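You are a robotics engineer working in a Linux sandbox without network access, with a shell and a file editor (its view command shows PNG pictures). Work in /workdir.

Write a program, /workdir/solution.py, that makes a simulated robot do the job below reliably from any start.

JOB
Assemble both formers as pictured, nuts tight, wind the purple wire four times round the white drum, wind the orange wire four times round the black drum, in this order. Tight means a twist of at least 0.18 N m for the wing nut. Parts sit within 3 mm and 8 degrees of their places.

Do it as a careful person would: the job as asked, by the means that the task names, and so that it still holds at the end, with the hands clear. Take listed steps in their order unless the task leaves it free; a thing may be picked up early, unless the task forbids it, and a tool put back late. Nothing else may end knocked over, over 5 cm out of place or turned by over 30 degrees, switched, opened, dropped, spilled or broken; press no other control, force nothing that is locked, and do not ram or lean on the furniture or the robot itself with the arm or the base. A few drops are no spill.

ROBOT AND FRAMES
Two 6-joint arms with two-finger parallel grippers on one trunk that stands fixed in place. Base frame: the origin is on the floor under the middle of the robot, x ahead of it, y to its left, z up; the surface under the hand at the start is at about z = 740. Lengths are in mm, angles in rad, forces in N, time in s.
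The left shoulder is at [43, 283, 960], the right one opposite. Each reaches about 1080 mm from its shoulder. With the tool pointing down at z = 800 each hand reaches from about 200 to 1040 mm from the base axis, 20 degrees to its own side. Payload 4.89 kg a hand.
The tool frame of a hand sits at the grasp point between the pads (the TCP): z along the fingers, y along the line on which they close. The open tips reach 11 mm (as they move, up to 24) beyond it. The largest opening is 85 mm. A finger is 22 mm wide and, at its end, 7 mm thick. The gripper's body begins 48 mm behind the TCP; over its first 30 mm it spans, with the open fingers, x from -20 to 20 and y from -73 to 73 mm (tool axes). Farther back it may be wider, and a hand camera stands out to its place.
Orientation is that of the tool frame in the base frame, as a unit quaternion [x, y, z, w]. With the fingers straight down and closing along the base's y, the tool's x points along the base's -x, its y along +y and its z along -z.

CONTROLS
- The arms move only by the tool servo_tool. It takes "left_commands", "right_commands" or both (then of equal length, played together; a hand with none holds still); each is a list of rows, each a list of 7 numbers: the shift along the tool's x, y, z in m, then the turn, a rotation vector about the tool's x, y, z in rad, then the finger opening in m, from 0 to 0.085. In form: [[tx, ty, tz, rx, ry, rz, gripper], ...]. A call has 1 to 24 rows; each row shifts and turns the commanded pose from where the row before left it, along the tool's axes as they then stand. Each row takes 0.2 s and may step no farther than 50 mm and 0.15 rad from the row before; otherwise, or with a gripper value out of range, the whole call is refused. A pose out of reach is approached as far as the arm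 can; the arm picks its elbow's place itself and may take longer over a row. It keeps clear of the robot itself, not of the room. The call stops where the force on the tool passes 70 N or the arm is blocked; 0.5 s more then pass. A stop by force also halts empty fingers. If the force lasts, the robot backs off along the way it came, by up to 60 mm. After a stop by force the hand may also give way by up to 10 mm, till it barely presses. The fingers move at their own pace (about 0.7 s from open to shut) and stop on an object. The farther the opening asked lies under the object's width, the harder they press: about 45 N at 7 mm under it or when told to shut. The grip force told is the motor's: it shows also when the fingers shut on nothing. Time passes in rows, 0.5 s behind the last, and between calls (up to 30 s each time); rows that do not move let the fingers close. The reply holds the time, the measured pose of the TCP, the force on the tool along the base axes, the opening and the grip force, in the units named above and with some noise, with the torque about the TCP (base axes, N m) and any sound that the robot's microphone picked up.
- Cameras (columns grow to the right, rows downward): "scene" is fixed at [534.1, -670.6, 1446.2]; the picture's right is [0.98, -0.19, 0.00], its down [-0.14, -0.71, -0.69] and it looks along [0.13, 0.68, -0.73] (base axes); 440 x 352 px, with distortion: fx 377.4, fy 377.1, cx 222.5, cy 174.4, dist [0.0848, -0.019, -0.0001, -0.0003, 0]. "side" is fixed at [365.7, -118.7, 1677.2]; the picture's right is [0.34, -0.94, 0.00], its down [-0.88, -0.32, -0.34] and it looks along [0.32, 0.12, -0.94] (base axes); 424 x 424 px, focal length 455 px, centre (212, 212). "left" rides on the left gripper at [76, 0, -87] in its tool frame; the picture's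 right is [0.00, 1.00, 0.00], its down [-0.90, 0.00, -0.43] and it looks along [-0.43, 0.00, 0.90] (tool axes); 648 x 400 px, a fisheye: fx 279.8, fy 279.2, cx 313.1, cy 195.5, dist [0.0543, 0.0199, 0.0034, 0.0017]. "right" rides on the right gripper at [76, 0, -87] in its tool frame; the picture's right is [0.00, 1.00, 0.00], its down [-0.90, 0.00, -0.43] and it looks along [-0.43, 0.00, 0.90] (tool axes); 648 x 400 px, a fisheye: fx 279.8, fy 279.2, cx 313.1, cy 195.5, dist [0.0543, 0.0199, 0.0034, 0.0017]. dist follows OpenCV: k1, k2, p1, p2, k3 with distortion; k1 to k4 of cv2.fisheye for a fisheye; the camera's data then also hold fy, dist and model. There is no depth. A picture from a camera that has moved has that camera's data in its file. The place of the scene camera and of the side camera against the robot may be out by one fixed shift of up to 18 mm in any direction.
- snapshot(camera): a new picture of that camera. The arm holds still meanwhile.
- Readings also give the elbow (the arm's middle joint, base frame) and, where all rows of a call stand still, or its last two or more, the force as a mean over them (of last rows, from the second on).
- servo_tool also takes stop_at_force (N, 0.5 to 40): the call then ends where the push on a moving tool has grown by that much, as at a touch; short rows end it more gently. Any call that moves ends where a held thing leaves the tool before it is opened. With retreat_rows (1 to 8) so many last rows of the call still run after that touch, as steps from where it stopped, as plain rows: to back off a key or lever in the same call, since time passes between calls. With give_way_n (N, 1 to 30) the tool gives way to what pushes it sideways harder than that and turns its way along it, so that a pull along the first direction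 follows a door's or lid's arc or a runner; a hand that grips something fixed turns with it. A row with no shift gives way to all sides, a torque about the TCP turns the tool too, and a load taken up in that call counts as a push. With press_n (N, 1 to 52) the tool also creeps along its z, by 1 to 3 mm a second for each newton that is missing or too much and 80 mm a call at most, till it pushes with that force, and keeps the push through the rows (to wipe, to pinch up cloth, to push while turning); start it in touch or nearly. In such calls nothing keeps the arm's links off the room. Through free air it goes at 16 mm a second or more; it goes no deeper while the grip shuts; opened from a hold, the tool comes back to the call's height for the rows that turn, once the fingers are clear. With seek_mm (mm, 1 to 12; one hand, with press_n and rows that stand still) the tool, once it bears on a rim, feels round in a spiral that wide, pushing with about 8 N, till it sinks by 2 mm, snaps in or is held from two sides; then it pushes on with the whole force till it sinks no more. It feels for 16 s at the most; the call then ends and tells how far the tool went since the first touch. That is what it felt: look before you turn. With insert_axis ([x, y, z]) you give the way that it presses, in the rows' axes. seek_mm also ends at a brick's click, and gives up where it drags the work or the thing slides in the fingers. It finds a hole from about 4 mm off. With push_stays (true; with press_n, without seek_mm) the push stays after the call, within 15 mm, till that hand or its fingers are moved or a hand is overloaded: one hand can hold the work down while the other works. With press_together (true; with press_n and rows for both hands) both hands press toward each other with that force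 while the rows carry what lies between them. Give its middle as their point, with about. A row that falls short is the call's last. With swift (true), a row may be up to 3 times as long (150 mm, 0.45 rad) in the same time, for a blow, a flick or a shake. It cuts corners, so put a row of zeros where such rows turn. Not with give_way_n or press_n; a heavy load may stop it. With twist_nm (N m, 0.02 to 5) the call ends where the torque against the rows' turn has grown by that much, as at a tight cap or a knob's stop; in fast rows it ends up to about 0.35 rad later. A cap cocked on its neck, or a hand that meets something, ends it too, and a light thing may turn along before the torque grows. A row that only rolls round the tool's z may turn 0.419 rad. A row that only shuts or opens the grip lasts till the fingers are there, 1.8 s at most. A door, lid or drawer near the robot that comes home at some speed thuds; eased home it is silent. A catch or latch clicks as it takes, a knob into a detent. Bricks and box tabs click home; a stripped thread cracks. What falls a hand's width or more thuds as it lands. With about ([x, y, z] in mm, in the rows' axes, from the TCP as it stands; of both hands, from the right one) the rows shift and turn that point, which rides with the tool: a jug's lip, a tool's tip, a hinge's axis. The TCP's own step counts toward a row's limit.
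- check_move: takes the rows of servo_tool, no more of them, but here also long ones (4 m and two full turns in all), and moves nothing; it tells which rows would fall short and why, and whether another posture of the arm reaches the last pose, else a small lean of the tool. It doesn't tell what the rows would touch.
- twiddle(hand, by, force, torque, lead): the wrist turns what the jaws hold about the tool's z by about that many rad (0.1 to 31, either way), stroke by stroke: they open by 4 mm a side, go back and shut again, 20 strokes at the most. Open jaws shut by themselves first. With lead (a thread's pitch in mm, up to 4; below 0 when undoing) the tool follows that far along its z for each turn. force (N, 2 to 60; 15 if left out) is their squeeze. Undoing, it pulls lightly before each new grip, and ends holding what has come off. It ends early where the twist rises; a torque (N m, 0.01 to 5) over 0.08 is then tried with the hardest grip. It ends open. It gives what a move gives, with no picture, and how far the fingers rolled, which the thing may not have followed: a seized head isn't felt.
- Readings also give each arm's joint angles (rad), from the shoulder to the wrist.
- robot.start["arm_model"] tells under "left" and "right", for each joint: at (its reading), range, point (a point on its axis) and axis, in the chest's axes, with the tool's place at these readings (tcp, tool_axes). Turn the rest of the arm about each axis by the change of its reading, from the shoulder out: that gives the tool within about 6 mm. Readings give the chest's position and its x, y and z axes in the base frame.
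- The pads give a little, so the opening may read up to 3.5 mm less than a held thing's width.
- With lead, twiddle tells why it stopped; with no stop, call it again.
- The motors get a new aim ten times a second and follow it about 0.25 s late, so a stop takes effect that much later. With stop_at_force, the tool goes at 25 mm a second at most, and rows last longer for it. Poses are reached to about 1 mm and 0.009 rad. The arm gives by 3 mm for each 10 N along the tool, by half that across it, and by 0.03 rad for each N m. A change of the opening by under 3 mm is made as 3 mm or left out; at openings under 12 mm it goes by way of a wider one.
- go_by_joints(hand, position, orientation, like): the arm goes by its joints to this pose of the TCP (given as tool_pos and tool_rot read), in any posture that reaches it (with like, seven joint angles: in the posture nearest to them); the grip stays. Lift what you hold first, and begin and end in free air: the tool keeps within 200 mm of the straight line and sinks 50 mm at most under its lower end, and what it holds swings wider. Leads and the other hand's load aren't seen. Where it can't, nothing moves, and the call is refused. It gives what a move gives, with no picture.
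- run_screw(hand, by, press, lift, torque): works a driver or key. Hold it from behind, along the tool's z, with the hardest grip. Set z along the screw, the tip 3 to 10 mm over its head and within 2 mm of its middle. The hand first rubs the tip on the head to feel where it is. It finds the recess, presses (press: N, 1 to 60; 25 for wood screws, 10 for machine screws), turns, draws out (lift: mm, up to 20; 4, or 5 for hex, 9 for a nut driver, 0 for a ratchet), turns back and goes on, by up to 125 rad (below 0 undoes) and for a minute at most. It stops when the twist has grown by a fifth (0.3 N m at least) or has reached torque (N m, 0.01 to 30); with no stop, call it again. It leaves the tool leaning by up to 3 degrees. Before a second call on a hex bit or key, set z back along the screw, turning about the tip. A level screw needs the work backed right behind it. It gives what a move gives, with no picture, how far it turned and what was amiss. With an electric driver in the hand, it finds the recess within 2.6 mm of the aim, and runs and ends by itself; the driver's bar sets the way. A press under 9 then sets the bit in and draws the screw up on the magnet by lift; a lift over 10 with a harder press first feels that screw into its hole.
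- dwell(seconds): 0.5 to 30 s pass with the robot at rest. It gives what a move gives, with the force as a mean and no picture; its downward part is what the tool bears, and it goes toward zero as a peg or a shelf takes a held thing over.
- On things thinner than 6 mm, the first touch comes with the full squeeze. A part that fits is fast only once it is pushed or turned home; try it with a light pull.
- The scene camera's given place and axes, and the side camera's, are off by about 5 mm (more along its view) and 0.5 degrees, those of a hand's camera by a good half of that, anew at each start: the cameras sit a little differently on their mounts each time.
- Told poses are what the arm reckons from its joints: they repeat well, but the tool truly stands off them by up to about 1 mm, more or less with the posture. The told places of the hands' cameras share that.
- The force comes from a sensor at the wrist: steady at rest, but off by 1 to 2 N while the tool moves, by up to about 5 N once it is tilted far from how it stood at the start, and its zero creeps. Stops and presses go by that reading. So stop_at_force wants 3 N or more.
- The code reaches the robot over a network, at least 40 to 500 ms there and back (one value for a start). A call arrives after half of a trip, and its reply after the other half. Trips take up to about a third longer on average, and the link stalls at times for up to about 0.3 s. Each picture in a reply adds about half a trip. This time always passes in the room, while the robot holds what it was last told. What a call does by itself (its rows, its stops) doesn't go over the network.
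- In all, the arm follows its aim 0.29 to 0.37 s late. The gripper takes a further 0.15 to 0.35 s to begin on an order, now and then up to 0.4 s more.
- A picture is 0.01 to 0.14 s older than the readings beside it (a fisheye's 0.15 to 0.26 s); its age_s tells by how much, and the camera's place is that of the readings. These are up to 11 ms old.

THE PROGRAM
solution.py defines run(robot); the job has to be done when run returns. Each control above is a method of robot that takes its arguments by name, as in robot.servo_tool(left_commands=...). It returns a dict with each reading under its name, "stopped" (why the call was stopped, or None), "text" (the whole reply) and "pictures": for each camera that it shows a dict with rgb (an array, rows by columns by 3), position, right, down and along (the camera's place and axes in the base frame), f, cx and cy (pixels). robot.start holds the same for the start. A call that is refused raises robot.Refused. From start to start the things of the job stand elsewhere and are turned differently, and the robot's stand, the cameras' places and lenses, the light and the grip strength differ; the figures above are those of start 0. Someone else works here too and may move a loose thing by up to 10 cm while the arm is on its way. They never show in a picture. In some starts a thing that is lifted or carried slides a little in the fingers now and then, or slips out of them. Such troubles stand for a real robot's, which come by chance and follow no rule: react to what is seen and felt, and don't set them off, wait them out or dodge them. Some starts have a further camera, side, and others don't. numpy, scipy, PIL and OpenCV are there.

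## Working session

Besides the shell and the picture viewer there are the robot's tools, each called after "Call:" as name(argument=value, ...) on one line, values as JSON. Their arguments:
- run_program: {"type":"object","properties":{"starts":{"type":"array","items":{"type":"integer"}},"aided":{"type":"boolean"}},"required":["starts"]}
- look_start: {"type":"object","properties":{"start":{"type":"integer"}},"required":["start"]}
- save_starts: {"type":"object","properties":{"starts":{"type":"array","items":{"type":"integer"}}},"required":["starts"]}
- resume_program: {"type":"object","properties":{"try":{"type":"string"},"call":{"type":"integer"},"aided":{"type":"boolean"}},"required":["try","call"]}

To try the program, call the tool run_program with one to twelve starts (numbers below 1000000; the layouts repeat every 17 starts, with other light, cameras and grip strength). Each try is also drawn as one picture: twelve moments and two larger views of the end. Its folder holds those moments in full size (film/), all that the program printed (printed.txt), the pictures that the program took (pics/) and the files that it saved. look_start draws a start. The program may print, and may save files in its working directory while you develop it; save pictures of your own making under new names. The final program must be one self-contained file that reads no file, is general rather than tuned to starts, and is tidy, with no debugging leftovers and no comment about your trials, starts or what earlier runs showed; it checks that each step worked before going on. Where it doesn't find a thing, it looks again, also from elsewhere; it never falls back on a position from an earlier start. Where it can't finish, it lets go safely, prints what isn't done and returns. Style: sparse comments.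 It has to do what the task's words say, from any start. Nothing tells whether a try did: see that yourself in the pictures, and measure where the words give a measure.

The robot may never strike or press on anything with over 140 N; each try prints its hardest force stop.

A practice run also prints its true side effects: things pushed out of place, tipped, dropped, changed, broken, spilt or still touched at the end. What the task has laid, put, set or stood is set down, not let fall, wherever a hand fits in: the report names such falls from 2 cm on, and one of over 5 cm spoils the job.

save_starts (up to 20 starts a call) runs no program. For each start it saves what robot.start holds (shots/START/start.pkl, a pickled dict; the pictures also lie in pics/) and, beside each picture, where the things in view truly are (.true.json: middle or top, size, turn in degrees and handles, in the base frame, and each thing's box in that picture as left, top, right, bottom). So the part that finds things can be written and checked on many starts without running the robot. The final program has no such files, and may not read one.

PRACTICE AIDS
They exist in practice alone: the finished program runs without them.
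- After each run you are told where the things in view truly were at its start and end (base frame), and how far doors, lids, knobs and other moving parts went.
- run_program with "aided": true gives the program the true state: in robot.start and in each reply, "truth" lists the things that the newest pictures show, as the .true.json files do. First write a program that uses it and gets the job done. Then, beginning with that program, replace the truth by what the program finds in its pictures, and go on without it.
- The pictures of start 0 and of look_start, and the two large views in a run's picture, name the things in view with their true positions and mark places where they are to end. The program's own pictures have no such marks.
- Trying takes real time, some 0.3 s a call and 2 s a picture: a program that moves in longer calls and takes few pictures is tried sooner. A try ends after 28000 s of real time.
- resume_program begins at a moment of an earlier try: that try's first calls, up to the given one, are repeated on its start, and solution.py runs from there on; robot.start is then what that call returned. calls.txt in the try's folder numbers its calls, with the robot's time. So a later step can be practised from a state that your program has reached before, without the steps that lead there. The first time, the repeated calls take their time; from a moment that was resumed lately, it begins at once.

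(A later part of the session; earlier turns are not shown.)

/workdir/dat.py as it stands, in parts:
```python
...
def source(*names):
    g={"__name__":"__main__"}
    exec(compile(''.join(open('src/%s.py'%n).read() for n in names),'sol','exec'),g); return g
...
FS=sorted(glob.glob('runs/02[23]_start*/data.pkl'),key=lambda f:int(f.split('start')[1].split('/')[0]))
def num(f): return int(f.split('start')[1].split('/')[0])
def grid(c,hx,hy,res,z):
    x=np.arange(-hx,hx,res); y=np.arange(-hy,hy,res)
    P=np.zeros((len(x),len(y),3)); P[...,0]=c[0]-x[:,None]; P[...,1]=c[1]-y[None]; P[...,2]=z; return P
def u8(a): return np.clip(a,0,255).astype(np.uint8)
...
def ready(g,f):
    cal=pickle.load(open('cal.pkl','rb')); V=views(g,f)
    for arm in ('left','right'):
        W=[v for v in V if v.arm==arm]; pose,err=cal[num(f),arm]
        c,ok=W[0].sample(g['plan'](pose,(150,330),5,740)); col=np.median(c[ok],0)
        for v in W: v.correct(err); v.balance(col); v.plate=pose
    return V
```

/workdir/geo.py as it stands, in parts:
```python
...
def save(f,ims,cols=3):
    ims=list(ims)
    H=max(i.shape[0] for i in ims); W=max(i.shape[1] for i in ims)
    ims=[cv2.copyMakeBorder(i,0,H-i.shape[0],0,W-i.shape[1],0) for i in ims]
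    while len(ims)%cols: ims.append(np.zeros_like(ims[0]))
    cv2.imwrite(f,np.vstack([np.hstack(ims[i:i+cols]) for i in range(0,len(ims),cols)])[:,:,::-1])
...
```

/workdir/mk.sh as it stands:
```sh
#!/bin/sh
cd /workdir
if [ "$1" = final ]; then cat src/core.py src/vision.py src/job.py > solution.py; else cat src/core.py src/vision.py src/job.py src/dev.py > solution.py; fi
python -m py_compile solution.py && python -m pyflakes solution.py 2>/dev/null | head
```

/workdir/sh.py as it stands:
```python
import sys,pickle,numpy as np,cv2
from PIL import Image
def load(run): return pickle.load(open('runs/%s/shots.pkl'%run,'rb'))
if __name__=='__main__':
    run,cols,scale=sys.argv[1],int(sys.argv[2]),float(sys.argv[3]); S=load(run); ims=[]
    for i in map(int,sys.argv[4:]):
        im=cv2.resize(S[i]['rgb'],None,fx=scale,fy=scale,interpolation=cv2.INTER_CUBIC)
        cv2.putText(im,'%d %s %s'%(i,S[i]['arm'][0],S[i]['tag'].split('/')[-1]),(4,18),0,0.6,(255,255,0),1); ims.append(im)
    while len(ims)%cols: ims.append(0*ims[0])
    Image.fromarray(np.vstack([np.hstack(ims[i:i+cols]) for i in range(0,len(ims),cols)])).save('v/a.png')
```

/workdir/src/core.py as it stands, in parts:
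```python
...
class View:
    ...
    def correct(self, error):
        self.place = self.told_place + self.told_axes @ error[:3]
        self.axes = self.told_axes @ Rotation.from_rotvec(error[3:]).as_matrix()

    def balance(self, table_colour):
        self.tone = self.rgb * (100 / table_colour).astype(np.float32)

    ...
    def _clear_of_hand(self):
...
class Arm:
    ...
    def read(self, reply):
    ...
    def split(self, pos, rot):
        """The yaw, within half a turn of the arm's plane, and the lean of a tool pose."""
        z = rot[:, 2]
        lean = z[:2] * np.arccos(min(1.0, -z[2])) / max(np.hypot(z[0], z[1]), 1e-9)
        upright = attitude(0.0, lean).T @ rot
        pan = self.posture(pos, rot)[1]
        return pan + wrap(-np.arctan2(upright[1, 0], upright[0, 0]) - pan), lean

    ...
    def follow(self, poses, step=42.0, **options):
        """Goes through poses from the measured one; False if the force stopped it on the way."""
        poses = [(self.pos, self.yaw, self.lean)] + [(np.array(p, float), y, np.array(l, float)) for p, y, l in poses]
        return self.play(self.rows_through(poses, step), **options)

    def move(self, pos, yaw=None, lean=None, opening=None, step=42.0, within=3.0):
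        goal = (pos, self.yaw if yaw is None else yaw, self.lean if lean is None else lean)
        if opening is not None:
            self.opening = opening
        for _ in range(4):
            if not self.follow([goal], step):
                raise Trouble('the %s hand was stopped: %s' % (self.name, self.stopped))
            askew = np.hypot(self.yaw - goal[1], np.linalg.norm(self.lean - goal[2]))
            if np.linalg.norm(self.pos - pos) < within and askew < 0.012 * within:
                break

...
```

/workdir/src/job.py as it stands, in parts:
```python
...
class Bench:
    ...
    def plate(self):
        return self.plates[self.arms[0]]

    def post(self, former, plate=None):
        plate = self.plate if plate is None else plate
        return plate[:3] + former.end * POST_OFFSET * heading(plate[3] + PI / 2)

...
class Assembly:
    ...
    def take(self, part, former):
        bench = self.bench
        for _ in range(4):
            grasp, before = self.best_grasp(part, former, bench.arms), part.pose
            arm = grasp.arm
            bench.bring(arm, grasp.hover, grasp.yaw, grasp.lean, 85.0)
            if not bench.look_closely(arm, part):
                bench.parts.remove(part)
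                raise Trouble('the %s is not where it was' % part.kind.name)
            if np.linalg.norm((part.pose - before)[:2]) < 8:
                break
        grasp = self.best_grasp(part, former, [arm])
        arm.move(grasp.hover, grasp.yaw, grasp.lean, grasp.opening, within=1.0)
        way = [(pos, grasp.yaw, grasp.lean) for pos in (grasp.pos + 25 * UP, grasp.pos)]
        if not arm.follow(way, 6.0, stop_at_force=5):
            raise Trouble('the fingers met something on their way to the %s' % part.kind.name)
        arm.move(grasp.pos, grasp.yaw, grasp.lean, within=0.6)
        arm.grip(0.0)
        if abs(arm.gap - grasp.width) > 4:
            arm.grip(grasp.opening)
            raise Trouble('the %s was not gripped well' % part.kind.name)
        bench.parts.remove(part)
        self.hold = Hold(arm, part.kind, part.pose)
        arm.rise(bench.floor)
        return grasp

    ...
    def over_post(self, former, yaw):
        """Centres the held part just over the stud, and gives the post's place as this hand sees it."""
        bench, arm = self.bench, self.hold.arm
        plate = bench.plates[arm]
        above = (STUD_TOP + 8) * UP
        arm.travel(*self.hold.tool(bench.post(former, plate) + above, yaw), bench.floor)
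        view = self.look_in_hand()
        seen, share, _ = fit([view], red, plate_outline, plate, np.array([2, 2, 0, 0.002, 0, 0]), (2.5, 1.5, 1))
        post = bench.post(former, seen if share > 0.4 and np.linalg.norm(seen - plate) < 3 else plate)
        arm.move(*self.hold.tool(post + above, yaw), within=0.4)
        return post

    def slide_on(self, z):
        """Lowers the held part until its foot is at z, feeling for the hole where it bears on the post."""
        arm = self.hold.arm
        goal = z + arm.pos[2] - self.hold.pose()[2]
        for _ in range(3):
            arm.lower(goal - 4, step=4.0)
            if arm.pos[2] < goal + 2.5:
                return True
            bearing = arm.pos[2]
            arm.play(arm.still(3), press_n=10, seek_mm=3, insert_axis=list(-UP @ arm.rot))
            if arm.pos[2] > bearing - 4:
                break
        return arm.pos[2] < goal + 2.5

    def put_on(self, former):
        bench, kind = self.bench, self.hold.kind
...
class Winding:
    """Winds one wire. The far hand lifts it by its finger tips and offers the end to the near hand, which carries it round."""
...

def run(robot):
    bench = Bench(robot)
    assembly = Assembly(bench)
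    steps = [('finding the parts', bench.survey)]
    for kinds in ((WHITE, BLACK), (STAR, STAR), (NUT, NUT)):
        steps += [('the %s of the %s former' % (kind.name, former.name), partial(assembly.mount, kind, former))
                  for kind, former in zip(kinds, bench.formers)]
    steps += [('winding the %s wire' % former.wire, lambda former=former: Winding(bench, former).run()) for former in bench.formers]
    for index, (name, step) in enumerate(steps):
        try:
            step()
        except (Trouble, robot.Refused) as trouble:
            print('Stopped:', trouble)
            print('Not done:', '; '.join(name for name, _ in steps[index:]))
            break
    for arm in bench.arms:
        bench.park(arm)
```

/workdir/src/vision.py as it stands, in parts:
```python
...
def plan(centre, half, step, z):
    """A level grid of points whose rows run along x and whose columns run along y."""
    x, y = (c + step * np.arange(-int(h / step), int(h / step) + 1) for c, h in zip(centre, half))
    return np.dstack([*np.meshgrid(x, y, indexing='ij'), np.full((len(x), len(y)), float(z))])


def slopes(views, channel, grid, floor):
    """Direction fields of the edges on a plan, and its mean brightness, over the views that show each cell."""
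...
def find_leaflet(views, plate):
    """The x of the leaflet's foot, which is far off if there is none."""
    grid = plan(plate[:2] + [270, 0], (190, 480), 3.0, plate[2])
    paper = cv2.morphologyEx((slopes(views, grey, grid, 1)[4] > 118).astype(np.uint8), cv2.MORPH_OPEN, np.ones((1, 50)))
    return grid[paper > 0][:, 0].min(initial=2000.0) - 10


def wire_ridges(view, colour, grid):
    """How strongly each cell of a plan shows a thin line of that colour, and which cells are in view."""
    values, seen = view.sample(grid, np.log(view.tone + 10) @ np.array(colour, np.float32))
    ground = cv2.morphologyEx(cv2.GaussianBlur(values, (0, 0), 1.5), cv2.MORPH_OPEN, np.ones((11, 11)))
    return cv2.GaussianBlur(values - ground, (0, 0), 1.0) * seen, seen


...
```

View /workdir/v/a.png

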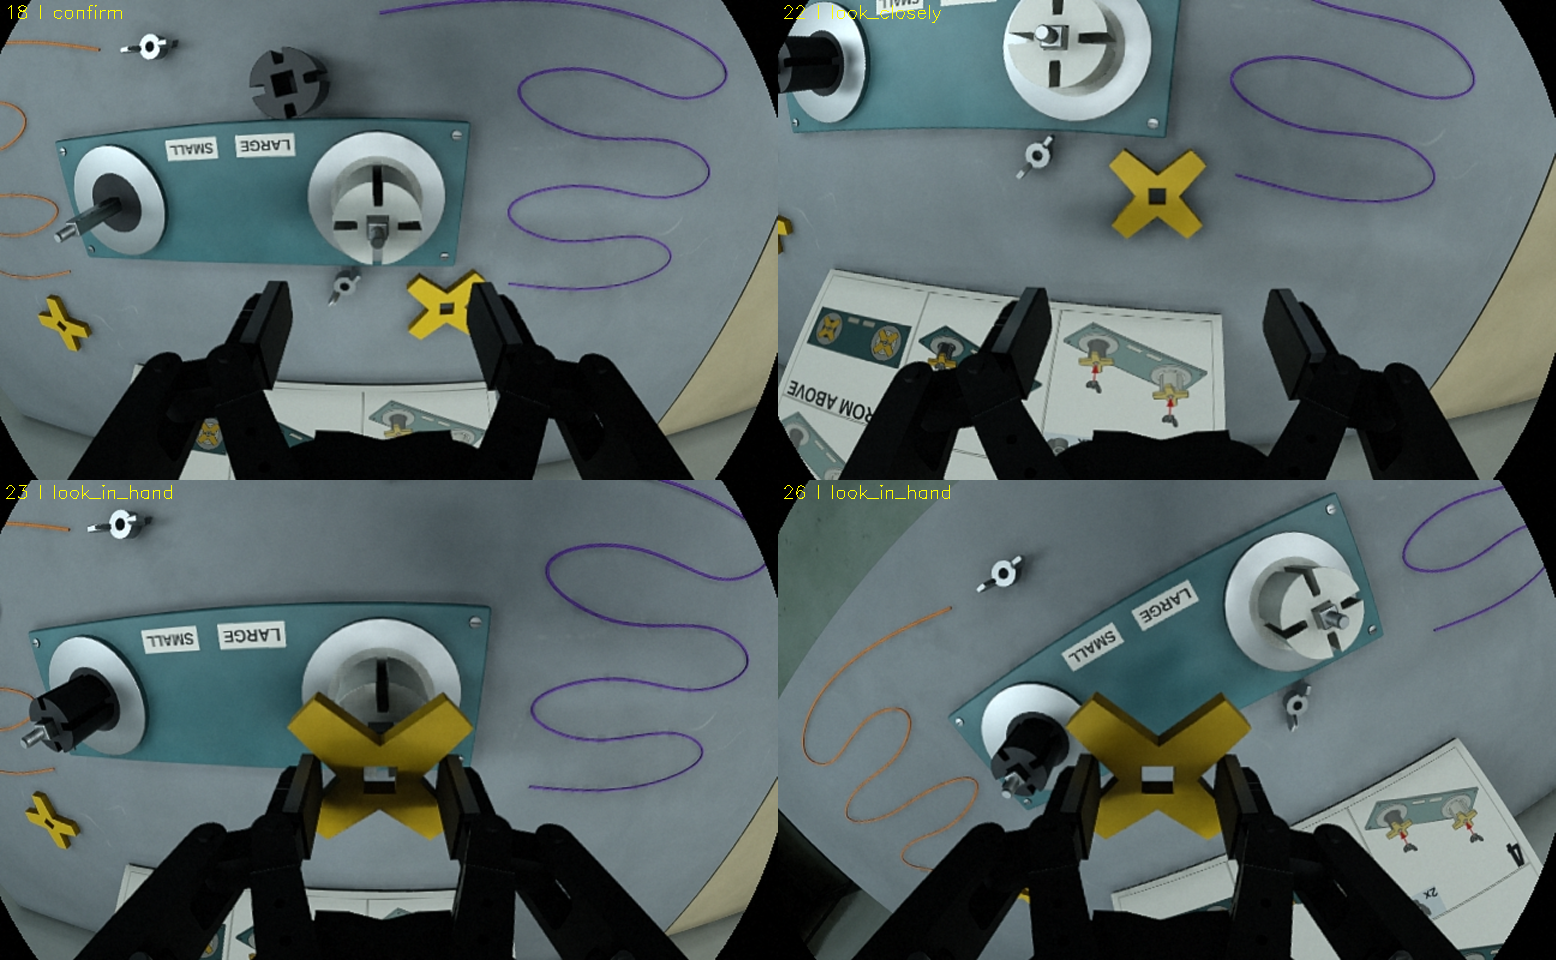

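```bash
cd /workdir && grep -il 'star' runs/0[01]*/solution.py | tr '\n' ' '; for r in runs/00[4-9]_start0; do echo == $r $(wc -l < $r/printed.txt); grep -n '8[23][0-9]\.[0-9]\]' $r/printed.txt | head -8 | cut -c1-170; done
```

```text
runs/002_start0/solution.py runs/003_start0/solution.py runs/004_start0/solution.py runs/005_start0/solution.py runs/006_start0/solution.py runs/007_start0/solution.py runs/008_start0/solution.py runs/009_start0/solution.py runs/010_start0/solution.py runs/011_start0/solution.py runs/012_start0/solution.py runs/013_start0/solution.py runs/014_start0/solution.py runs/015_start0/solution.py runs/016_start0/solution.py runs/017_start0/solution.py runs/018_start0/solution.py runs/019_start0/solution.py == runs/004_start0 25
18:lift t 55.3 wall 85 [570.9, 50.5, 830.0] [0.1, 0.7, -0.7] 0.0 43.6 None
21:pull t 64.2 wall 126 [570.7, -200.6, 830.4] [-0.2, 0.3, 0.2] 0.0 42.6 None
22:pull t 66.2 wall 136 [450.2, -200.5, 830.2] [0.4, 1.1, 0.0] 0.0 41.3 None
== runs/005_start0 7
4:down t 35.3 wall 52 [668.0, 67.2, 831.0] yaw 1.1 [-0.5, 0.0, 0.3] [0.01, -0.08, 0.03] 0.0 35.0 None []
== runs/006_start0 222
217:down t 74.0 wall 108 [703.6, 35.1, 827.7] yaw 0.1 [-0.8, -0.2, -0.9] [-0.04, 0.08, 0.0] 48.5 43.0 stopped in row 8 (left hand): the force on the tool changed by as mu
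== runs/007_start0 34
8:down t 73.8 wall 133 [703.3, -185.7, 827.0] yaw 0.1 [0.1, -0.4, -1.0] [0.06, 0.02, 0.0] 48.5 43.6 stopped in row 7 (right hand): the force on the tool changed by as muc
9:seek t 91.6 wall 163 [702.4, -184.6, 821.0] yaw -0.5 [-3.3, -8.8, 8.2] [-0.08, 0.03, 0.05] 48.5 43.1  ['the right tool went since the first touch: [-0.9, 1.0, 0.0]']
31:down t 116.2 wall 201 [703.5, 35.0, 821.5] yaw -0.0 [-0.4, 0.1, 0.8] [0.0, -0.02, 0.0] 48.5 43.6 stopped in row 7 (left hand): the force on the tool changed by as much
34:[{'name': 'white drum', 'centre': [703.0, 34.0, 777.0], 'size': [54.0, 54.0, 45.0], 'yaw': 90.0, 'tilt': 0, 'foot_top_z': [754.0, 799.0]}, {'name': 'keeper star', 'cen
== runs/008_start0 41
2:{'name': 'wing nut', 'centre': [703.0, 35.0, 825.0], 'size': [40.0, 18.0, 20.0], 'yaw': 90.0, 'tilt': 0, 'foot_top_z': [815.0, 835.0]}
3:regrip t 147.3 wall 10 [703.1, 34.2, 839.7] yaw 89.9 [-4.3, 0.9, 0.7] [-0.06, 0.06, 0.01] 18.0 44.4  []
4:fw t 150.2 wall 14 [703.0, 35.1, 839.0] yaw -90.0 [-6.5, 2.5, 3.3] [-0.02, -0.06, 0.05] 18.0 44.9  []
5:{'name': 'wing nut', 'centre': [703.0, 35.0, 825.0], 'size': [40.0, 18.0, 20.0], 'yaw': -90.0, 'tilt': 0, 'foot_top_z': [814.0, 835.0]}
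6:regrip t 158.3 wall 23 [703.1, 33.8, 837.7] yaw 90.1 [-4.0, 1.3, 0.3] [-0.11, 0.16, 0.01] 18.0 44.6  []
7:fw t 161.2 wall 27 [703.0, 35.8, 837.2] yaw -89.7 [-5.5, 4.7, 3.5] [0.03, 0.22, 0.03] 18.0 45.1  []
8:{'name': 'wing nut', 'centre': [703.0, 35.0, 824.0], 'size': [40.0, 18.0, 20.0], 'yaw': 90.0, 'tilt': 0, 'foot_top_z': [814.0, 834.0]}
9:regrip t 169.5 wall 37 [703.0, 32.9, 836.2] yaw 89.7 [-5.6, 0.7, 1.2] [0.02, 0.09, 0.01] 18.0 45.7  []
== runs/009_start0 11
```

```bash
cd /workdir && python - <<'E'
from sh import *
S=load('024_start18')
for i in (18,21,22,23,24,25,26):
    print(i,S[i]['tcp'].round(1),[(t['name'][:5],t['centre'],t.get('size'),t['yaw']) for t in S[i]['truth'] if t['name'] in('white drum','keeper star')])
E
```

```text
18 [702.7  34.9 890. ] [('white', [703.0, 35.0, 777.0], [54.0, 54.0, 45.0], 91.0), ('keepe', [803.0, 98.0, 744.0], [69.0, 69.0, 9.0], -85.0), ('keepe', [860.0, -348.0, 744.0], [69.0, 69.0, 9.0], 39.0)]
21 [ 702.3 -184.9  889.1] [('white', [703.0, 35.0, 777.0], [54.0, 54.0, 45.0], 91.0), ('keepe', [803.0, 98.0, 744.0], [69.0, 69.0, 9.0], -85.0), ('keepe', [860.0, -348.0, 744.0], [69.0, 69.0, 9.0], 39.0)]
22 [803.8  96.5 890.5] [('white', [703.0, 35.0, 777.0], [54.0, 54.0, 45.0], 91.0), ('keepe', [803.0, 98.0, 744.0], [69.0, 69.0, 9.0], -85.0), ('keepe', [860.0, -348.0, 744.0], [69.0, 69.0, 9.0], 39.0)]
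23 [703.1  33.9 853.7] [('white', [703.0, 35.0, 777.0], [54.0, 54.0, 45.0], 91.0), ('keepe', [703.0, 34.0, 832.0], [69.0, 69.0, 9.0], -90.0), ('keepe', [860.0, -348.0, 744.0], [69.0, 69.0, 9.0], 39.0)]
24 [704.7  34.7 853.7] [('white', [703.0, 35.0, 777.0], [54.0, 54.0, 45.0], 91.0), ('keepe', [704.0, 35.0, 832.0], [69.0, 69.0, 9.0], -88.0), ('keepe', [860.0, -348.0, 744.0], [69.0, 69.0, 9.0], 39.0)]
25 [705.2  33.7 853. ] [('white', [703.0, 35.0, 777.0], [54.0, 54.0, 45.0], 91.0), ('keepe', [705.0, 34.0, 832.0], [69.0, 69.0, 9.0], -92.0), ('keepe', [860.0, -348.0, 744.0], [69.0, 69.0, 9.0], 39.0)]
26 [705.2 -76.3 890. ] [('white', [703.0, 35.0, 777.0], [54.0, 54.0, 45.0], 91.0), ('keepe', [705.0, -76.0, 868.0], [69.0, 69.0, 9.0], -120.0), ('keepe', [860.0, -348.0, 744.0], [69.0, 69.0, 9.0], 39.0)]
```

```bash
cd /workdir && cat >> dat.py <<'E'

def shots(g,run):
    out=[]
    for d in pickle.load(open('runs/%s/shots.pkl'%run,'rb')):
        v=g['View'].__new__(g['View']); v.__dict__.update(d); v.rgb=v.rgb.astype(np.float32)
        v.clear=v._clear_of_hand(); v.balance(d['table_colour']); out.append(v)
    for v in out:
        last=[w for w in out if w.arm==v.arm][-1]
        v.correct(last.error); v.balance(last.table_colour); v.post=last.post
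    return out
E
cat > t12.py <<'E'
from dat import *
g=source('core','vision','job'); globals().update({k:v for k,v in g.items() if not k.startswith('__')})
ims=[]
for run in ('024_start0','024_start18'):
    V=shots(g,run)[:16]; pl=np.array([*(V[0].post[0]+V[0].post[1])/2,0,0,0])
    print(pl,find_leaflet(V,pl), V[0].table_colour,V[-1].table_colour)
    gr = plan(pl[:2] + [270, 0], (190, 480), 3.0, pl[2])
    ims.append(u8(slopes(V, grey, gr, 1)[4]*1.3)[::-1,::-1])
save(cv2.resize(np.vstack(ims),None,fx=3,fy=3),'v/a.png') if 0 else cv2.imwrite('v/a.png',cv2.resize(np.vstack(ims),None,fx=3,fy=3))
E
python t12.py
```

```text
[705. -75. 740.   0.   0.   0.] 779.0 [125. 125. 125.] [125. 125. 125.]
[703.30091969 -76.68041884 740.36934976   0.           0.
   0.        ] 909.3009196873068 [125. 125. 125.] [125. 125. 125.]
```

View /workdir/v/a.png

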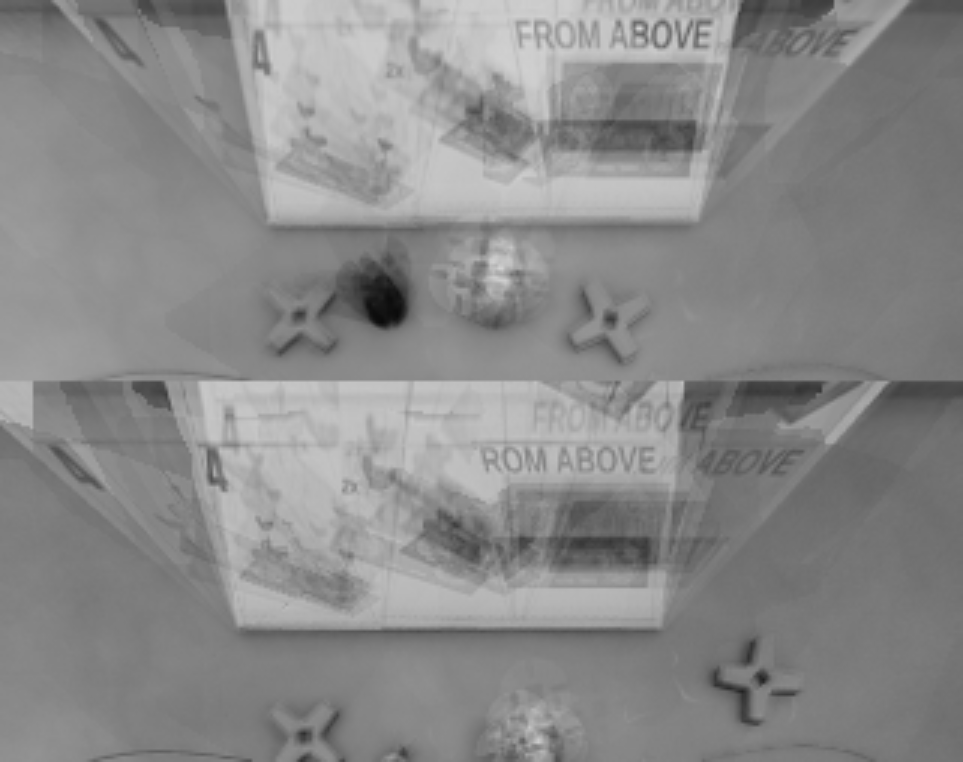

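```bash
cd /workdir && python - <<'E'
p='src/vision.py'; s=open(p).read()
old=s[s.index("    grid = plan(plate[:2] + [270, 0]"):s.index("def wire_ridges")]
new='''    grid = plan(plate[:2] + [270, 0], (190, 480), 3.0, plate[2])
    edge = cv2.blur(slopes(views, grey, grid, 3.0)[0], (80, 1)).max(1)
    return grid[edge > max(0.3, 0.8 * edge.max()), 0, 0].min(initial=2000.0)


'''
s=s.replace(old,new)
open(p,'w').write(s)
E
cat > t12.py <<'E'
from dat import *
g=source('core','vision','job'); globals().update({k:v for k,v in g.items() if not k.startswith('__')})
for run in ('024_start0','024_start18'):
    V=shots(g,run)[:16]; pl=np.array([*(V[0].post[0]+V[0].post[1])/2,0,0,0])
    print(find_leaflet(V,pl)-pl[0])
for f in FS:
    V=[v for v in ready(g,f) if not v.tag.startswith('close')]; pl=V[0].plate
    gr = plan(pl[:2] + [270, 0], (190, 480), 3.0, pl[2]); e=cv2.blur(slopes(V, grey, gr, 3.0)[0], (80, 1)).max(1)
    print(num(f),len(V),round(find_leaflet(V,pl)-pl[0]),e.max().round(2),e[:e.argmax()-5].max().round(2),end=' | ')
E
python t12.py
```

```text
237.0
213.0
17 32 234 0.79 0.37 | 18 32 213 0.76 0.29 | 19 32 237 0.8 0.38 | 20 32 234 0.74 0.28 | 21 32 237 0.84 0.26 | 22 32 237 0.86 0.21 | 23 32 231 0.78 0.28 | 24 32 228 0.66 0.3 | 25 32 225 0.66 0.32 | 26 32 228 0.82 0.31 | 27 32 234 0.79 0.28 | 28 32 234 0.81 0.26 | 29 32 234 0.79 0.32 | 30 32 234 0.76 0.28 | 31 32 237 0.83 0.28 | 32 32 237 0.82 0.3 | 
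```

```bash
cd /workdir && python - <<'E'
p='src/vision.py'; s=open(p).read()
s=s.replace("grid[edge > max(0.3, 0.8 * edge.max()), 0, 0].min(initial=2000.0)","grid[edge > max(0.5, 0.8 * edge.max()), 0, 0].min(initial=2000.0) - 5")
open(p,'w').write(s)
p='src/core.py'; s=open(p).read()
s=s.replace("        for _ in range(4):\n            if not self.follow([goal], step):","        for _ in range(3):\n            if not self.follow([goal], step):")
s=s.replace("askew < 0.012 * within","askew < 0.008 + 0.006 * within")
open(p,'w').write(s)
p='src/job.py'; s=open(p).read()
s=s.replace("        arm.move(grasp.pos, grasp.yaw, grasp.lean, within=0.6)\n","        if np.linalg.norm(arm.pos - grasp.pos) > 1.2:\n            arm.move(grasp.pos, grasp.yaw, grasp.lean, within=1.0)\n")
s=s.replace("within=0.4)","within=0.9)").replace("within=0.6)","within=1.0)")
s=s.replace("grasp.opening, within=1.0)","grasp.opening, within=1.5)")
s=s.replace("""                break
        return arm.pos[2] < goal + 2.5
""","""                break
        return arm.pos[2] < goal + 6.5
""")
open(p,'w').write(s)
p='src/dev.py'; s=open(p).read()
s=s.replace("def run(robot):","WIND = False\nif not WIND:\n    Winding.run = lambda self: None\n\n\ndef run(robot):")
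open(p,'w').write(s)
E
./mk.sh
```

```text
(no output)
```

Call:
run_program(starts=[0,18], aided=true)

```text
start 0: the program ran to its end; ended at 341 s after 174 calls; force stops 1, the hardest at 70 N; side effects: none; picture: runs/025_start0/film.png
truly, at the start (base frame, mm): white drum middle [861.0, -91.0, 762.0], turned 79.0 degrees; keeper star middle [843.0, 103.0, 744.0], turned -88.0 degrees; black drum middle [856.0, 19.0, 762.0], turned -75.0 degrees; keeper star middle [838.0, -199.0, 744.0], turned 164.0 degrees; wing nut middle [629.0, -172.0, 750.0], turned 90.0 degrees; wing nut middle [558.0, -55.0, 750.0], turned 122.0 degrees; purple wire middle [659.0, 235.0, 741.0]; orange wire middle [662.0, -383.0, 741.0]
truly, at the end (base frame, mm): white drum middle [703.0, 35.0, 777.0], turned 90.0 degrees; keeper star middle [703.0, 35.0, 804.0], turned -90.0 degrees; black drum middle [703.0, -186.0, 777.0], turned -90.0 degrees; keeper star middle [703.0, -186.0, 804.0], turned -180.0 degrees; wing nut middle [629.0, -172.0, 750.0], turned 90.0 degrees; wing nut middle [607.0, 108.0, 748.0], turned -170.0 degrees; purple wire middle [659.0, 235.0, 741.0]; orange wire middle [662.0, -383.0, 741.0]
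Trying again: the nut did not catch on the thread
Stopped: what the left hand held slipped out
Not done: the nut of the large former; the nut of the small former; winding the purple wire; winding the orange wire
ended at 341 s

start 18: the program ran to its end; ended at 785 s after 387 calls; force stops 0; side effects: none; picture: runs/025_start18/film.png
truly, at the start (base frame, mm): white drum middle [789.0, -123.0, 762.0], turned 102.0 degrees; keeper star middle [803.0, 98.0, 744.0], turned -85.0 degrees; black drum middle [621.0, -19.0, 762.0], turned 11.0 degrees; keeper star middle [860.0, -348.0, 744.0], turned 39.0 degrees; wing nut middle [779.0, 10.0, 750.0], turned 140.0 degrees; wing nut middle [584.0, -129.0, 750.0], turned -90.0 degrees; purple wire middle [659.0, 235.0, 741.0]; orange wire middle [662.0, -383.0, 741.0]
truly, at the end (base frame, mm): white drum middle [703.0, 35.0, 777.0], turned 91.0 degrees; keeper star middle [703.0, 35.0, 804.0], turned -90.0 degrees; black drum middle [703.0, -186.0, 777.0], turned 0.0 degrees; keeper star middle [703.0, -185.0, 804.0], turned 0.0 degrees; wing nut middle [577.0, -83.0, 748.0], turned -57.0 degrees; wing nut middle [601.0, -76.0, 750.0], turned -30.0 degrees; purple wire middle [659.0, 235.0, 741.0]; orange wire middle [662.0, -383.0, 741.0]
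Trying again: what the left hand held slipped out
Trying again: the nut did not catch on the thread
Trying again: the nut did not catch on the thread
Trying again: the nut did not catch on the thread
Trying again: the nut did not catch on the thread
Stopped: what the left hand held slipped out
Not done: the nut of the large former; the nut of the small former; winding the purple wire; winding the orange wire
ended at 785 s
```

```bash
cd /workdir; sed -n '/> mount(nut/,$p' runs/025_start0/log.txt | sed -n '/> put_on/,$p' | cut -c1-190
```

```text
 249.5   > put_on(large)
 249.5     > best_stand([[702.78  35.13 807.51]], arr(24,)0.0002727062006936055, 32, 1.57)
 249.5     < best_stand = [[702.78  35.13 807.51], 4.45]
 249.5     > over_post(large, 4.45)
 254.0          #132 l servo18  -> [703.1  34.2 889.8] gap 18.0 F [ 0.   0.7 -0.6] tz 0.00  
 255.1          #133 l servo1  -> [703.   35.  856.1] gap 18.0 F [0.2 1.3 0.4] tz 0.01  
 255.1       > look_in_hand()
 256.3          #134 l dwell  -> [703.2  35.1 855.8] gap 18.0 F [-0.2  1.2  0.2] tz 0.01  
 256.3        picture 29
              fit nut from [703.18  36.49 829.28   1.33   0.     0.  ] by [-0.04  0.17  0.   -0.01  0.    0.  ] share 0.82
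              fit nut from [676.18  -0.51 829.28   1.33   0.     0.  ] by [1.16 0.39 0.   0.11 0.   0.  ] share 0.28
              fit nut from [675.18 -18.51 829.28   1.71   0.     0.  ] by [-0.44 -1.16  0.    0.    0.    0.  ] share 0.27
              fit nut from [683.18  16.49 829.28   0.1    0.     0.  ] by [ 0.31 -0.34  0.   -0.03  0.    0.  ] share 0.16
              fit nut from [706.18 -13.51 829.28   0.59   0.     0.  ] by [-0.56 -0.02  0.    0.03  0.    0.  ] share 0.14
              fit nut from [703.18  35.49 829.28  -1.83   0.01  -0.  ] by [ 0.27  2.18 -0.82 -0.   -0.    0.04] share 0.86
              fit nut from [703.13  36.67 829.28  -1.83   0.01  -0.  ] by [ 0.34  1.11 -0.93 -0.   -0.    0.04] share 0.86
 256.3       < look_in_hand = view
 258.1          #136 l servo1  -> [703.2  34.3 856.9] gap 18.0 F [-0.6 -0.1  0.3] tz -0.02  
 258.1     < over_post = [702.8   35.11 739.51]
 258.1     > slide_on(814.51)
 260.0          #137 l servo5 {'stop_at_force': 5.0} -> [703.2  34.6 841.5] gap 18.0 F [0.  0.8 1.7] tz 0.03 stopped in row 5 (left hand): the force on the tool changed by as much 
 260.0     < slide_on = True
 260.0     > screw([702.8   35.11 739.51])
 260.0       > start_thread([702.8   35.11 739.51])
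 265.7          #138 l servo24  -> [703.   35.2 840.9] gap 18.0 F [2.6 0.3 3.4] tz 0.04  
 266.8          #139 l servo1  -> [703.1  35.2 840.8] gap 18.0 F [ 3.4 -0.2  4.1] tz 0.05  
 268.0          #140 l dwell  -> [703.1  35.2 840.8] gap 18.0 F [ 3.3 -0.4  4. ] tz 0.06  
 269.0          #141 l servo1  -> [703.   35.2 840.9] gap 18.0 F [ 8.5 -2.4 -1.1] tz 0.04  
 270.2          #142 l dwell  -> [703.   35.2 840.9] gap 18.0 F [ 6.6 -1.5  0.4] tz 0.03  
 275.9          #143 l servo24  -> [703.1  34.4 841.7] gap 18.0 F [ 6.5 -2.2 -0.9] tz -0.02  
 276.9          #144 l servo1  -> [703.   34.4 841.7] gap 18.0 F [ 6.3 -2.7 -1.5] tz 0.00  
 278.3          #145 l servo3 {'stop_at_force': 4.0} -> [703.   34.4 841.7] gap 18.0 F [ 3.3 -2.3 -1.1] tz 0.07 stopped in row 3 (left hand): the force on the tool changed by as much 
 283.9          #146 l servo24  -> [703.   35.1 840.6] gap 18.0 F [ 5.1 -5.5  2.3] tz 0.05  
 285.0          #147 l servo1  -> [703.   35.  840.6] gap 18.0 F [ 3.7 -5.3  2.3] tz 0.05  
 286.2          #148 l dwell  -> [703.   35.  840.6] gap 18.0 F [ 3.6 -5.3  2.3] tz 0.04  
 287.3          #149 l servo1  -> [703.   35.  840.6] gap 18.0 F [ 4.6 -5.6 -1.5] tz 0.04  
 288.4          #150 l dwell  -> [703.   35.  840.6] gap 18.0 F [ 4.3 -5.9 -1.9] tz 0.05  
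 294.1          #151 l servo24  -> [702.9  34.6 841.5] gap 18.0 F [ 6.4 -8.4 -0.9] tz -0.04  
 295.2          #152 l servo1  -> [702.9  34.6 841.6] gap 18.0 F [ 7.  -6.2 -1.3] tz -0.02  
 296.5          #153 l servo3 {'stop_at_force': 4.0} -> [703.   34.6 841.6] gap 18.0 F [ 4.  -3.2 -0.8] tz 0.03 stopped in row 3 (left hand): the force on the tool changed by as much 
 302.1          #154 l servo24  -> [702.9  34.9 841. ] gap 18.0 F [  5.9 -11.5   1.5] tz 0.05  
 303.2          #155 l servo1  -> [702.9  35.  841. ] gap 18.0 F [  4.1 -10.7   1.7] tz 0.04  
 304.4          #156 l dwell  -> [702.9  35.  841. ] gap 18.0 F [  3.6 -10.6   1.7] tz 0.04  
 305.4          #157 l servo1  -> [703.  35. 841.] gap 18.0 F [  5.  -11.3  -2.5] tz 0.03  
 306.6          #158 l dwell  -> [703.  35. 841.] gap 18.0 F [  4.6 -11.1  -2. ] tz 0.02  
 312.4          #159 l servo24  -> [702.9  34.5 841.6] gap 18.0 F [  5.2 -10.7  -1.7] tz -0.01  
 313.4          #160 l servo1  -> [702.9  34.5 841.6] gap 18.0 F [  6.1 -11.2  -1.4] tz -0.02  
 314.8          #161 l servo3 {'stop_at_force': 4.0} -> [702.9  34.5 841.6] gap 18.0 F [0.7 0.2 0.8] tz 0.02 stopped in row 3 (left hand): the force on the tool changed by as much 
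 320.5          #162 l servo24  -> [702.9  35.1 841. ] gap 18.0 F [-0.2 -1.8  4.1] tz 0.04  
 321.6          #163 l servo1  -> [703.   35.1 841. ] gap 18.0 F [-1.6 -1.6  4.2] tz 0.05  
 322.7          #164 l dwell  -> [703.   35.1 841. ] gap 18.0 F [-1.8 -1.5  4.2] tz 0.04  
 323.8          #165 l servo1  -> [703.   35.2 841. ] gap 18.0 F [-0.9 -1.8  0.4] tz 0.04  
 325.0          #166 l dwell  -> [703.   35.2 841. ] gap 18.0 F [-1.3 -1.7  0.6] tz 0.03  
 330.6          #167 l servo24  -> [702.7  34.2 841.5] gap 18.0 F [ 0.3 -5.6  1.6] tz -0.02  
 331.7          #168 l servo1  -> [702.8  34.1 841.5] gap 18.0 F [ 1.3 -5.6  0.3] tz -0.03  
 333.0          #169 l servo3 {'stop_at_force': 4.0} -> [702.8  34.1 841.5] gap 18.0 F [ 1.2 -3.   0.7] tz 0.04 stopped in row 3 (left hand): the force on the tool changed by as much 
 333.0       ! start_thread: Trouble('the nut did not catch on the thread')
 333.0     ! screw: Trouble('the nut did not catch on the thread')
 333.0   ! put_on: Trouble('the nut did not catch on the thread')
 333.0   > recover(large)
 334.1          #170 l dwell  -> [702.8  34.1 841.5] gap 18.0 F [ 1.7 -5.8  0.2] tz -0.02  
 335.4          #171 l servo2  -> [703.2  35.2 847.5] gap 18.0 F [ 4.4 -1.7 -4.3] tz 0.05 stopped in row 2 (left hand): the force on the tool passed its limit a 
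 336.5          #172 l dwell  -> [703.2  35.2 847.5] gap 18.0 F [ 4.  -1.2 -2.6] tz 0.04  
 336.5     > set_down(left)
 336.5       > best_stand([[702.81 -74.87 747.28], [688.81 -66.87 747.28], [682.81 -58.87 747.28], [672.81 -58.87 747.28], [602.81 -74.87 739.28], [602.81 -14.87 739.28], [ 602.81 -134.87  7
 336.5       < best_stand = [[702.81 -74.87 747.28], 2.62]
 338.1          #173 l servo2  -> [702.4  34.6 890.2] gap 0.0 F [-0.1  1.2 -0.2] tz 0.00 stopped in row 2 (left hand): the held thing left the tool; the comman 
 338.1     ! set_down: Trouble('what the left hand held slipped out')
 338.1   ! recover: Trouble('what the left hand held slipped out')
 338.1 ! mount: Trouble('what the left hand held slipped out')
 341.3          #174 l servo12  -> [ 429.7  429.3 1018.6] gap 0.0 F [-1.1  0.4  0.5] tz 0.02  
```

```bash
cd /workdir && cat > lg.sh <<'E'
#!/bin/sh
# compact log: steps, troubles, stops
grep -E '> (mount|set_down|put_on|search|recover|run|pinch|hand_over|carry_round|draw_closer)|< (take|scan|choose)|!|left the tool|passed its' runs/$1/log.txt | cut -c1-${2:-170}
E
chmod +x lg.sh; ./lg.sh 025_start18 | tail -62 | grep -v 'put_on:\|screw:\|> recover\|< choose'; python - <<'E'
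from sh import *
S=load('025_start18')
for i,s in enumerate(S):
    if 'look_in_hand' in s['tag']:
        t=min(s['truth'],key=lambda t:np.linalg.norm(np.array(t['centre'])-s['tcp']))
        print(i,round(s['time']),s['arm'],s['tag'].split('/')[-2],t['name'],((np.array(t['centre'])-s['tcp'])@s['tool']).round(1),t.get('tilt'),t['yaw'])
E
```

```text
 150.1   < take = G(right [622.07 -20.26 784.19] yaw 0.19 lean [0. 0.] open 60 direct True)
 150.1   > put_on(small)
 172.3 > mount(star, large)
 180.3       < scan = [star[803.57  96.7  740.19   0.09], nut[779.05   8.28 740.19   2.44]]
 193.9   < take = G(left [803.57  96.7  762.49] yaw 0.09 lean [0. 0.] open 68 direct True)
 193.9   > put_on(large)
 209.4 > mount(star, small)
 217.2       < scan = [star[ 861.22 -349.62  740.19    0.68]]
 229.9   < take = G(right [ 861.22 -349.62  762.49] yaw 0.68 lean [0. 0.] open 68 direct True)
 229.9   > put_on(small)
 242.3 > mount(nut, large)
 246.2       < scan = [nut[779.6    8.64 740.19   2.45]]
 258.9   < take = G(right [787.73   1.91 767.82] yaw -0.69 lean [-0.35  0.29] open 32 direct False)
 258.9   > set_down(left)
 284.0       < scan = [nut[ 584.38 -130.31  740.19    1.56], nut[702.61 -76.66 748.19   3.14]]
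 294.6          #153 l servo5  -> [703.1 -76.7 857.4] gap 0.0 F [-0.4  0.5 -0.8] tz -0.01 stopped in row 4 (left hand): the held thing left the tool; the comman 
 294.6   ! take: Trouble('what the left hand held slipped out')
 302.6       < scan = [nut[ 584.61 -130.25  740.19    1.56], nut[702.49 -76.97 748.19   0.16]]
 314.2   < take = G(left [ 584.61 -130.25  767.19] yaw -1.58 lean [-0. -0.] open 32 direct True)
 314.2   > put_on(large)
 402.1       ! start_thread: Trouble('the nut did not catch on the thread')
 405.7     > set_down(left)
 426.5       < scan = [nut[601.46 -77.43 740.19   2.62], nut[701.96 -77.18 748.19   0.16]]
 437.6   < take = G(left [701.96 -77.18 775.19] yaw 0.16 lean [0. 0.] open 32 direct True)
 437.6   > put_on(large)
 523.3       ! start_thread: Trouble('the nut did not catch on the thread')
 526.9     > set_down(left)
 547.1       < scan = [nut[601.49 -77.53 740.19   2.62], nut[699.23 -76.9  748.19   2.8 ]]
 558.5   < take = G(left [699.23 -76.9  775.19] yaw -0.35 lean [ 0. -0.] open 32 direct True)
 558.5   > put_on(large)
 645.3       ! start_thread: Trouble('the nut did not catch on the thread')
 648.9     > set_down(left)
 670.0       < scan = [nut[601.68 -77.5  740.19   2.62], nut[700.57 -77.38 748.19   2.7 ]]
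 681.1   < take = G(left [700.57 -77.38 775.19] yaw -0.44 lean [ 0. -0.] open 32 direct True)
 681.1   > put_on(large)
 767.4       ! start_thread: Trouble('the nut did not catch on the thread')
 771.0     > set_down(left)
 779.1          #385 l servo21 {'stop_at_force': 5.0} -> [703.4 -72.9 862.5] gap 0.0 F [ 0.2 -0.3 -0.2] tz 0.00 stopped in row 6 (left hand): the held thing left the tool
 779.1     ! set_down: Trouble('what the left hand held slipped out')
 779.1   ! recover: Trouble('what the left hand held slipped out')
 779.1 ! mount: Trouble('what the left hand held slipped out')
17 117 left over_post white drum [ 1.   0.4 20.2] 0 90.0
20 154 right over_post black drum [ 1.5  0.1 22.5] 0 0.0
23 198 left over_post keeper star [-0.1 -0.2 17.4] 0 -90.0
26 234 right over_post keeper star [ 0.5 -0.1 19. ] 0 0.0
29 262 right set_down wing nut [ 3.7  0.5 21.5] 0 180.0
32 322 left over_post wing nut [ 1.3  0.3 16.5] 0 75.0
33 411 left set_down wing nut [ 1.9 -0.2 15.8] 1 -27.0
35 442 left over_post wing nut [ 0.   0.5 19.1] 1 -105.0
36 532 left set_down wing nut [ 0.3  0.1 19.1] 1 155.0
38 564 left over_post wing nut [ 0.5  0.5 17. ] 1 -105.0
39 654 left set_down wing nut [ 0.8  0.  17.1] 0 152.0
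41 687 left over_post wing nut [ 0.4  0.5 17.1] 0 -105.0
42 776 left set_down wing nut [ 1.8 -0.1 16.3] 0 156.0
```

```bash
cd /workdir && awk '$1>=318 && $1<=345' runs/025_start18/log.txt | cut -c1-150; awk '$1>=258 && $1<=297' runs/025_start18/log.txt | grep '#' | cut -c1-150; grep -A3 'picture 29' runs/025_start18/log.txt | cut -c1-150;  grep -B2 '< look_in_hand' runs/025_start18/log.txt | grep -m12 fit | cut -c1-150
```

```text
 319.5          #164 l servo22  -> [702.8  33.9 889.3] gap 18.1 F [-0.1  0.3 -1. ] tz 0.01  
 320.5          #165 l servo1  -> [702.9  33.9 857.7] gap 18.1 F [-0.6  0.1 -0.7] tz -0.01  
 320.5       > look_in_hand()
 321.7          #166 l dwell  -> [702.7  34.1 857.5] gap 18.1 F [-0.1  0.  -0.6] tz 0.00  
 321.7        picture 32
 321.7       < look_in_hand = view
 323.4          #168 l servo1  -> [704.   35.1 858.3] gap 18.1 F [-0.5  0.1 -0.3] tz -0.01  
 323.4     < over_post = [703.55  33.3  740.45]
 323.4     > slide_on(815.45)
 325.0          #169 l servo5 {'stop_at_force': 5.0} -> [704.4  34.8 849.1] gap 18.1 F [0.1 0.1 0.9] tz 0.00 stopped in row 5 (left hand): the force o
 329.3          #170 l servo3 {'press_n': 10, 'seek_mm': 3} -> [704.3  37.1 842. ] gap 18.1 F [-0.5 -0.1  1.3] tz 0.00 stopped in row 3 (left hand): i
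 330.6          #171 l servo1 {'stop_at_force': 5.0} -> [704.3  37.1 842. ] gap 18.1 F [-0.5 -0.5  0.5] tz 0.01 stopped in row 1 (left hand): the forc
 330.6     < slide_on = True
 330.6     > screw([703.55  33.3  740.45])
 330.6       > start_thread([703.55  33.3  740.45])
 336.2          #172 l servo24  -> [702.7  31.9 841.7] gap 18.1 F [-4.2 10.8  4.3] tz 0.05  
 337.2          #173 l servo1  -> [702.4  32.  841.7] gap 18.1 F [-4.1 10.1  4.5] tz 0.04  
 338.4          #174 l dwell  -> [702.3  32.  841.7] gap 18.1 F [-2.5  9.6  4.5] tz 0.03  
 339.4          #175 l servo1  -> [702.3  32.  841.7] gap 18.1 F [-2.1  9.3  0.8] tz 0.01  
 340.6          #176 l dwell  -> [702.3  32.  841.7] gap 18.1 F [-1.6  9.3  0.9] tz 0.03  
 258.9          #136 r servo5  -> [787.9   1.8 891.2] gap 18.1 F [-1.1  0.2 -1. ] tz -0.06  
 261.1          #137 r servo6  -> [715.4 -75.7 889.7] gap 18.1 F [-0.5  0.1 -1.9] tz -0.03  
 262.3          #138 r dwell  -> [715.6 -75.5 889.8] gap 18.1 F [-0.9  0.4 -1.4] tz -0.01  
 264.1          #140 r servo1  -> [715.6 -75.5 889.8] gap 18.1 F [-0.9  0.4 -1.8] tz -0.01  
 269.1          #141 r servo21 {'stop_at_force': 5.0} -> [714.9 -75.4 785.6] gap 18.1 F [-1.1 -0.2 -1.2] tz -0.03  
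 271.4          #142 r servo12 {'stop_at_force': 3.0} -> [714.6 -75.4 775.5] gap 18.1 F [-1.1  0.  -0.1] tz -0.04 stopped in row 8 (right hand): the f
 272.8          #143 r servo1  -> [714.6 -75.4 775.5] gap 31.5 F [-1.1  0.  -0.9] tz -0.02  
 274.6          #144 r servo5  -> [713.4 -75.3 890. ] gap 31.5 F [-1.2 -0.1 -1.2] tz -0.04  
 278.0          #145 r servo12  -> [ 430.4 -430.3 1019.5] gap 31.5 F [-0.1 -0.5 -0.3] tz 0.00  
 281.8          #146 l servo15  -> [702.9 -76.7 886.5] gap 85.1 F [-0.4  0.5 -0.2] tz 0.00  
 282.8          #147 l servo1  -> [704.6 -75.4 890.9] gap 85.1 F [-0.4  0.1 -0.3] tz 0.01  
 284.0          #148 l dwell  -> [704.5 -75.5 890.9] gap 85.1 F [ 0.3  0.1 -0.2] tz 0.00  
 286.4          #150 l servo1  -> [703.  -76.8 889.8] gap 31.5 F [-0.3  0.1 -0.3] tz 0.01  
 291.8          #151 l servo20 {'stop_at_force': 5} -> [703.  -76.5 774.6] gap 31.5 F [-0.4  0.1  0.2] tz -0.01  
 293.2          #152 l servo1  -> [703.  -76.5 774.7] gap 18.1 F [-0.1  0.6  0.5] tz -0.01  
 294.6          #153 l servo5  -> [703.1 -76.7 857.4] gap 0.0 F [-0.4  0.5 -0.8] tz -0.01 stopped in row 4 (left hand): the held thing left the tool; 
 295.7          #154 l dwell  -> [703.1 -76.6 857.2] gap 0.0 F [-0.2  0.2 -0.7] tz -0.01  
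 296.9          #155 l servo2  -> [703.  -76.6 890. ] gap 0.0 F [-0.3  0.5 -0.4] tz 0.00  
 262.3        picture 29
              fit nut from [704.65 -76.07 862.61   0.03   0.     0.  ] by [-0.11 -0.37  0.   -0.04  0.    0.  ] share 0.90
              fit nut from [ 677.65 -131.07  862.61    1.57    0.      0.  ] by [ 0.78 -1.7   0.    0.09  0.    0.  ] share 0.25
              fit nut from [674.65 -77.07 862.61   1.4    0.     0.  ] by [ 0.12 -0.38  0.    0.02  0.    0.  ] share 0.30
              fit white drum from [704.87  32.7  831.19  -0.01  -0.01  -0.  ] by [-0.01  0.02  1.21  0.    0.01 -0.02] share 0.67
              fit white drum from [704.87  32.72 831.19  -0.01  -0.01  -0.  ] by [ 0.18 -0.28  0.   -0.    0.    0.  ] share 0.56
              fit black drum from [ 704.03 -186.01  830.09   -0.01    0.      0.  ] by [ 0.75 -0.04 -0.61  0.   -0.   -0.  ] share 0.90
              fit black drum from [ 704.81 -186.05  830.09   -0.01    0.      0.  ] by [-0.8   0.12  0.    0.    0.    0.  ] share 0.89
              fit star from [703.41  33.84 830.18  -0.01   0.     0.01] by [-1.89 -1.02  2.24 -0.    0.    0.  ] share 0.85
              fit star from [703.26  32.87 830.18  -0.01   0.     0.01] by [-1.74 -0.05  2.24 -0.    0.    0.  ] share 0.84
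              fit star from [ 704.65 -186.92  829.99    0.      0.01    0.  ] by [-0.77  0.04  0.95  0.    0.    0.  ] share 0.92
              fit star from [ 703.87 -186.88  829.99    0.      0.01    0.  ] by [ 0.77  0.02  0.   -0.    0.    0.  ] share 0.90
              fit nut from [704.54 -76.44 862.61  -3.14  -0.    -0.  ] by [-0.49  0.12  1.23  0.   -0.01 -0.02] share 0.88
              fit nut from [704.06 -76.31 862.61  -3.14  -0.    -0.  ] by [ 0.47 -0.08  0.   -0.    0.    0.  ] share 0.92
              fit nut from [702.97  33.61 830.89  -1.84  -0.     0.01] by [ 0.18 -0.08 -1.35  0.01  0.01  0.04] share 0.90
              fit nut from [702.59  32.05 830.89  -1.82  -0.     0.01] by [ 0.54  1.36 -1.22 -0.    0.01  0.04] share 0.90
```

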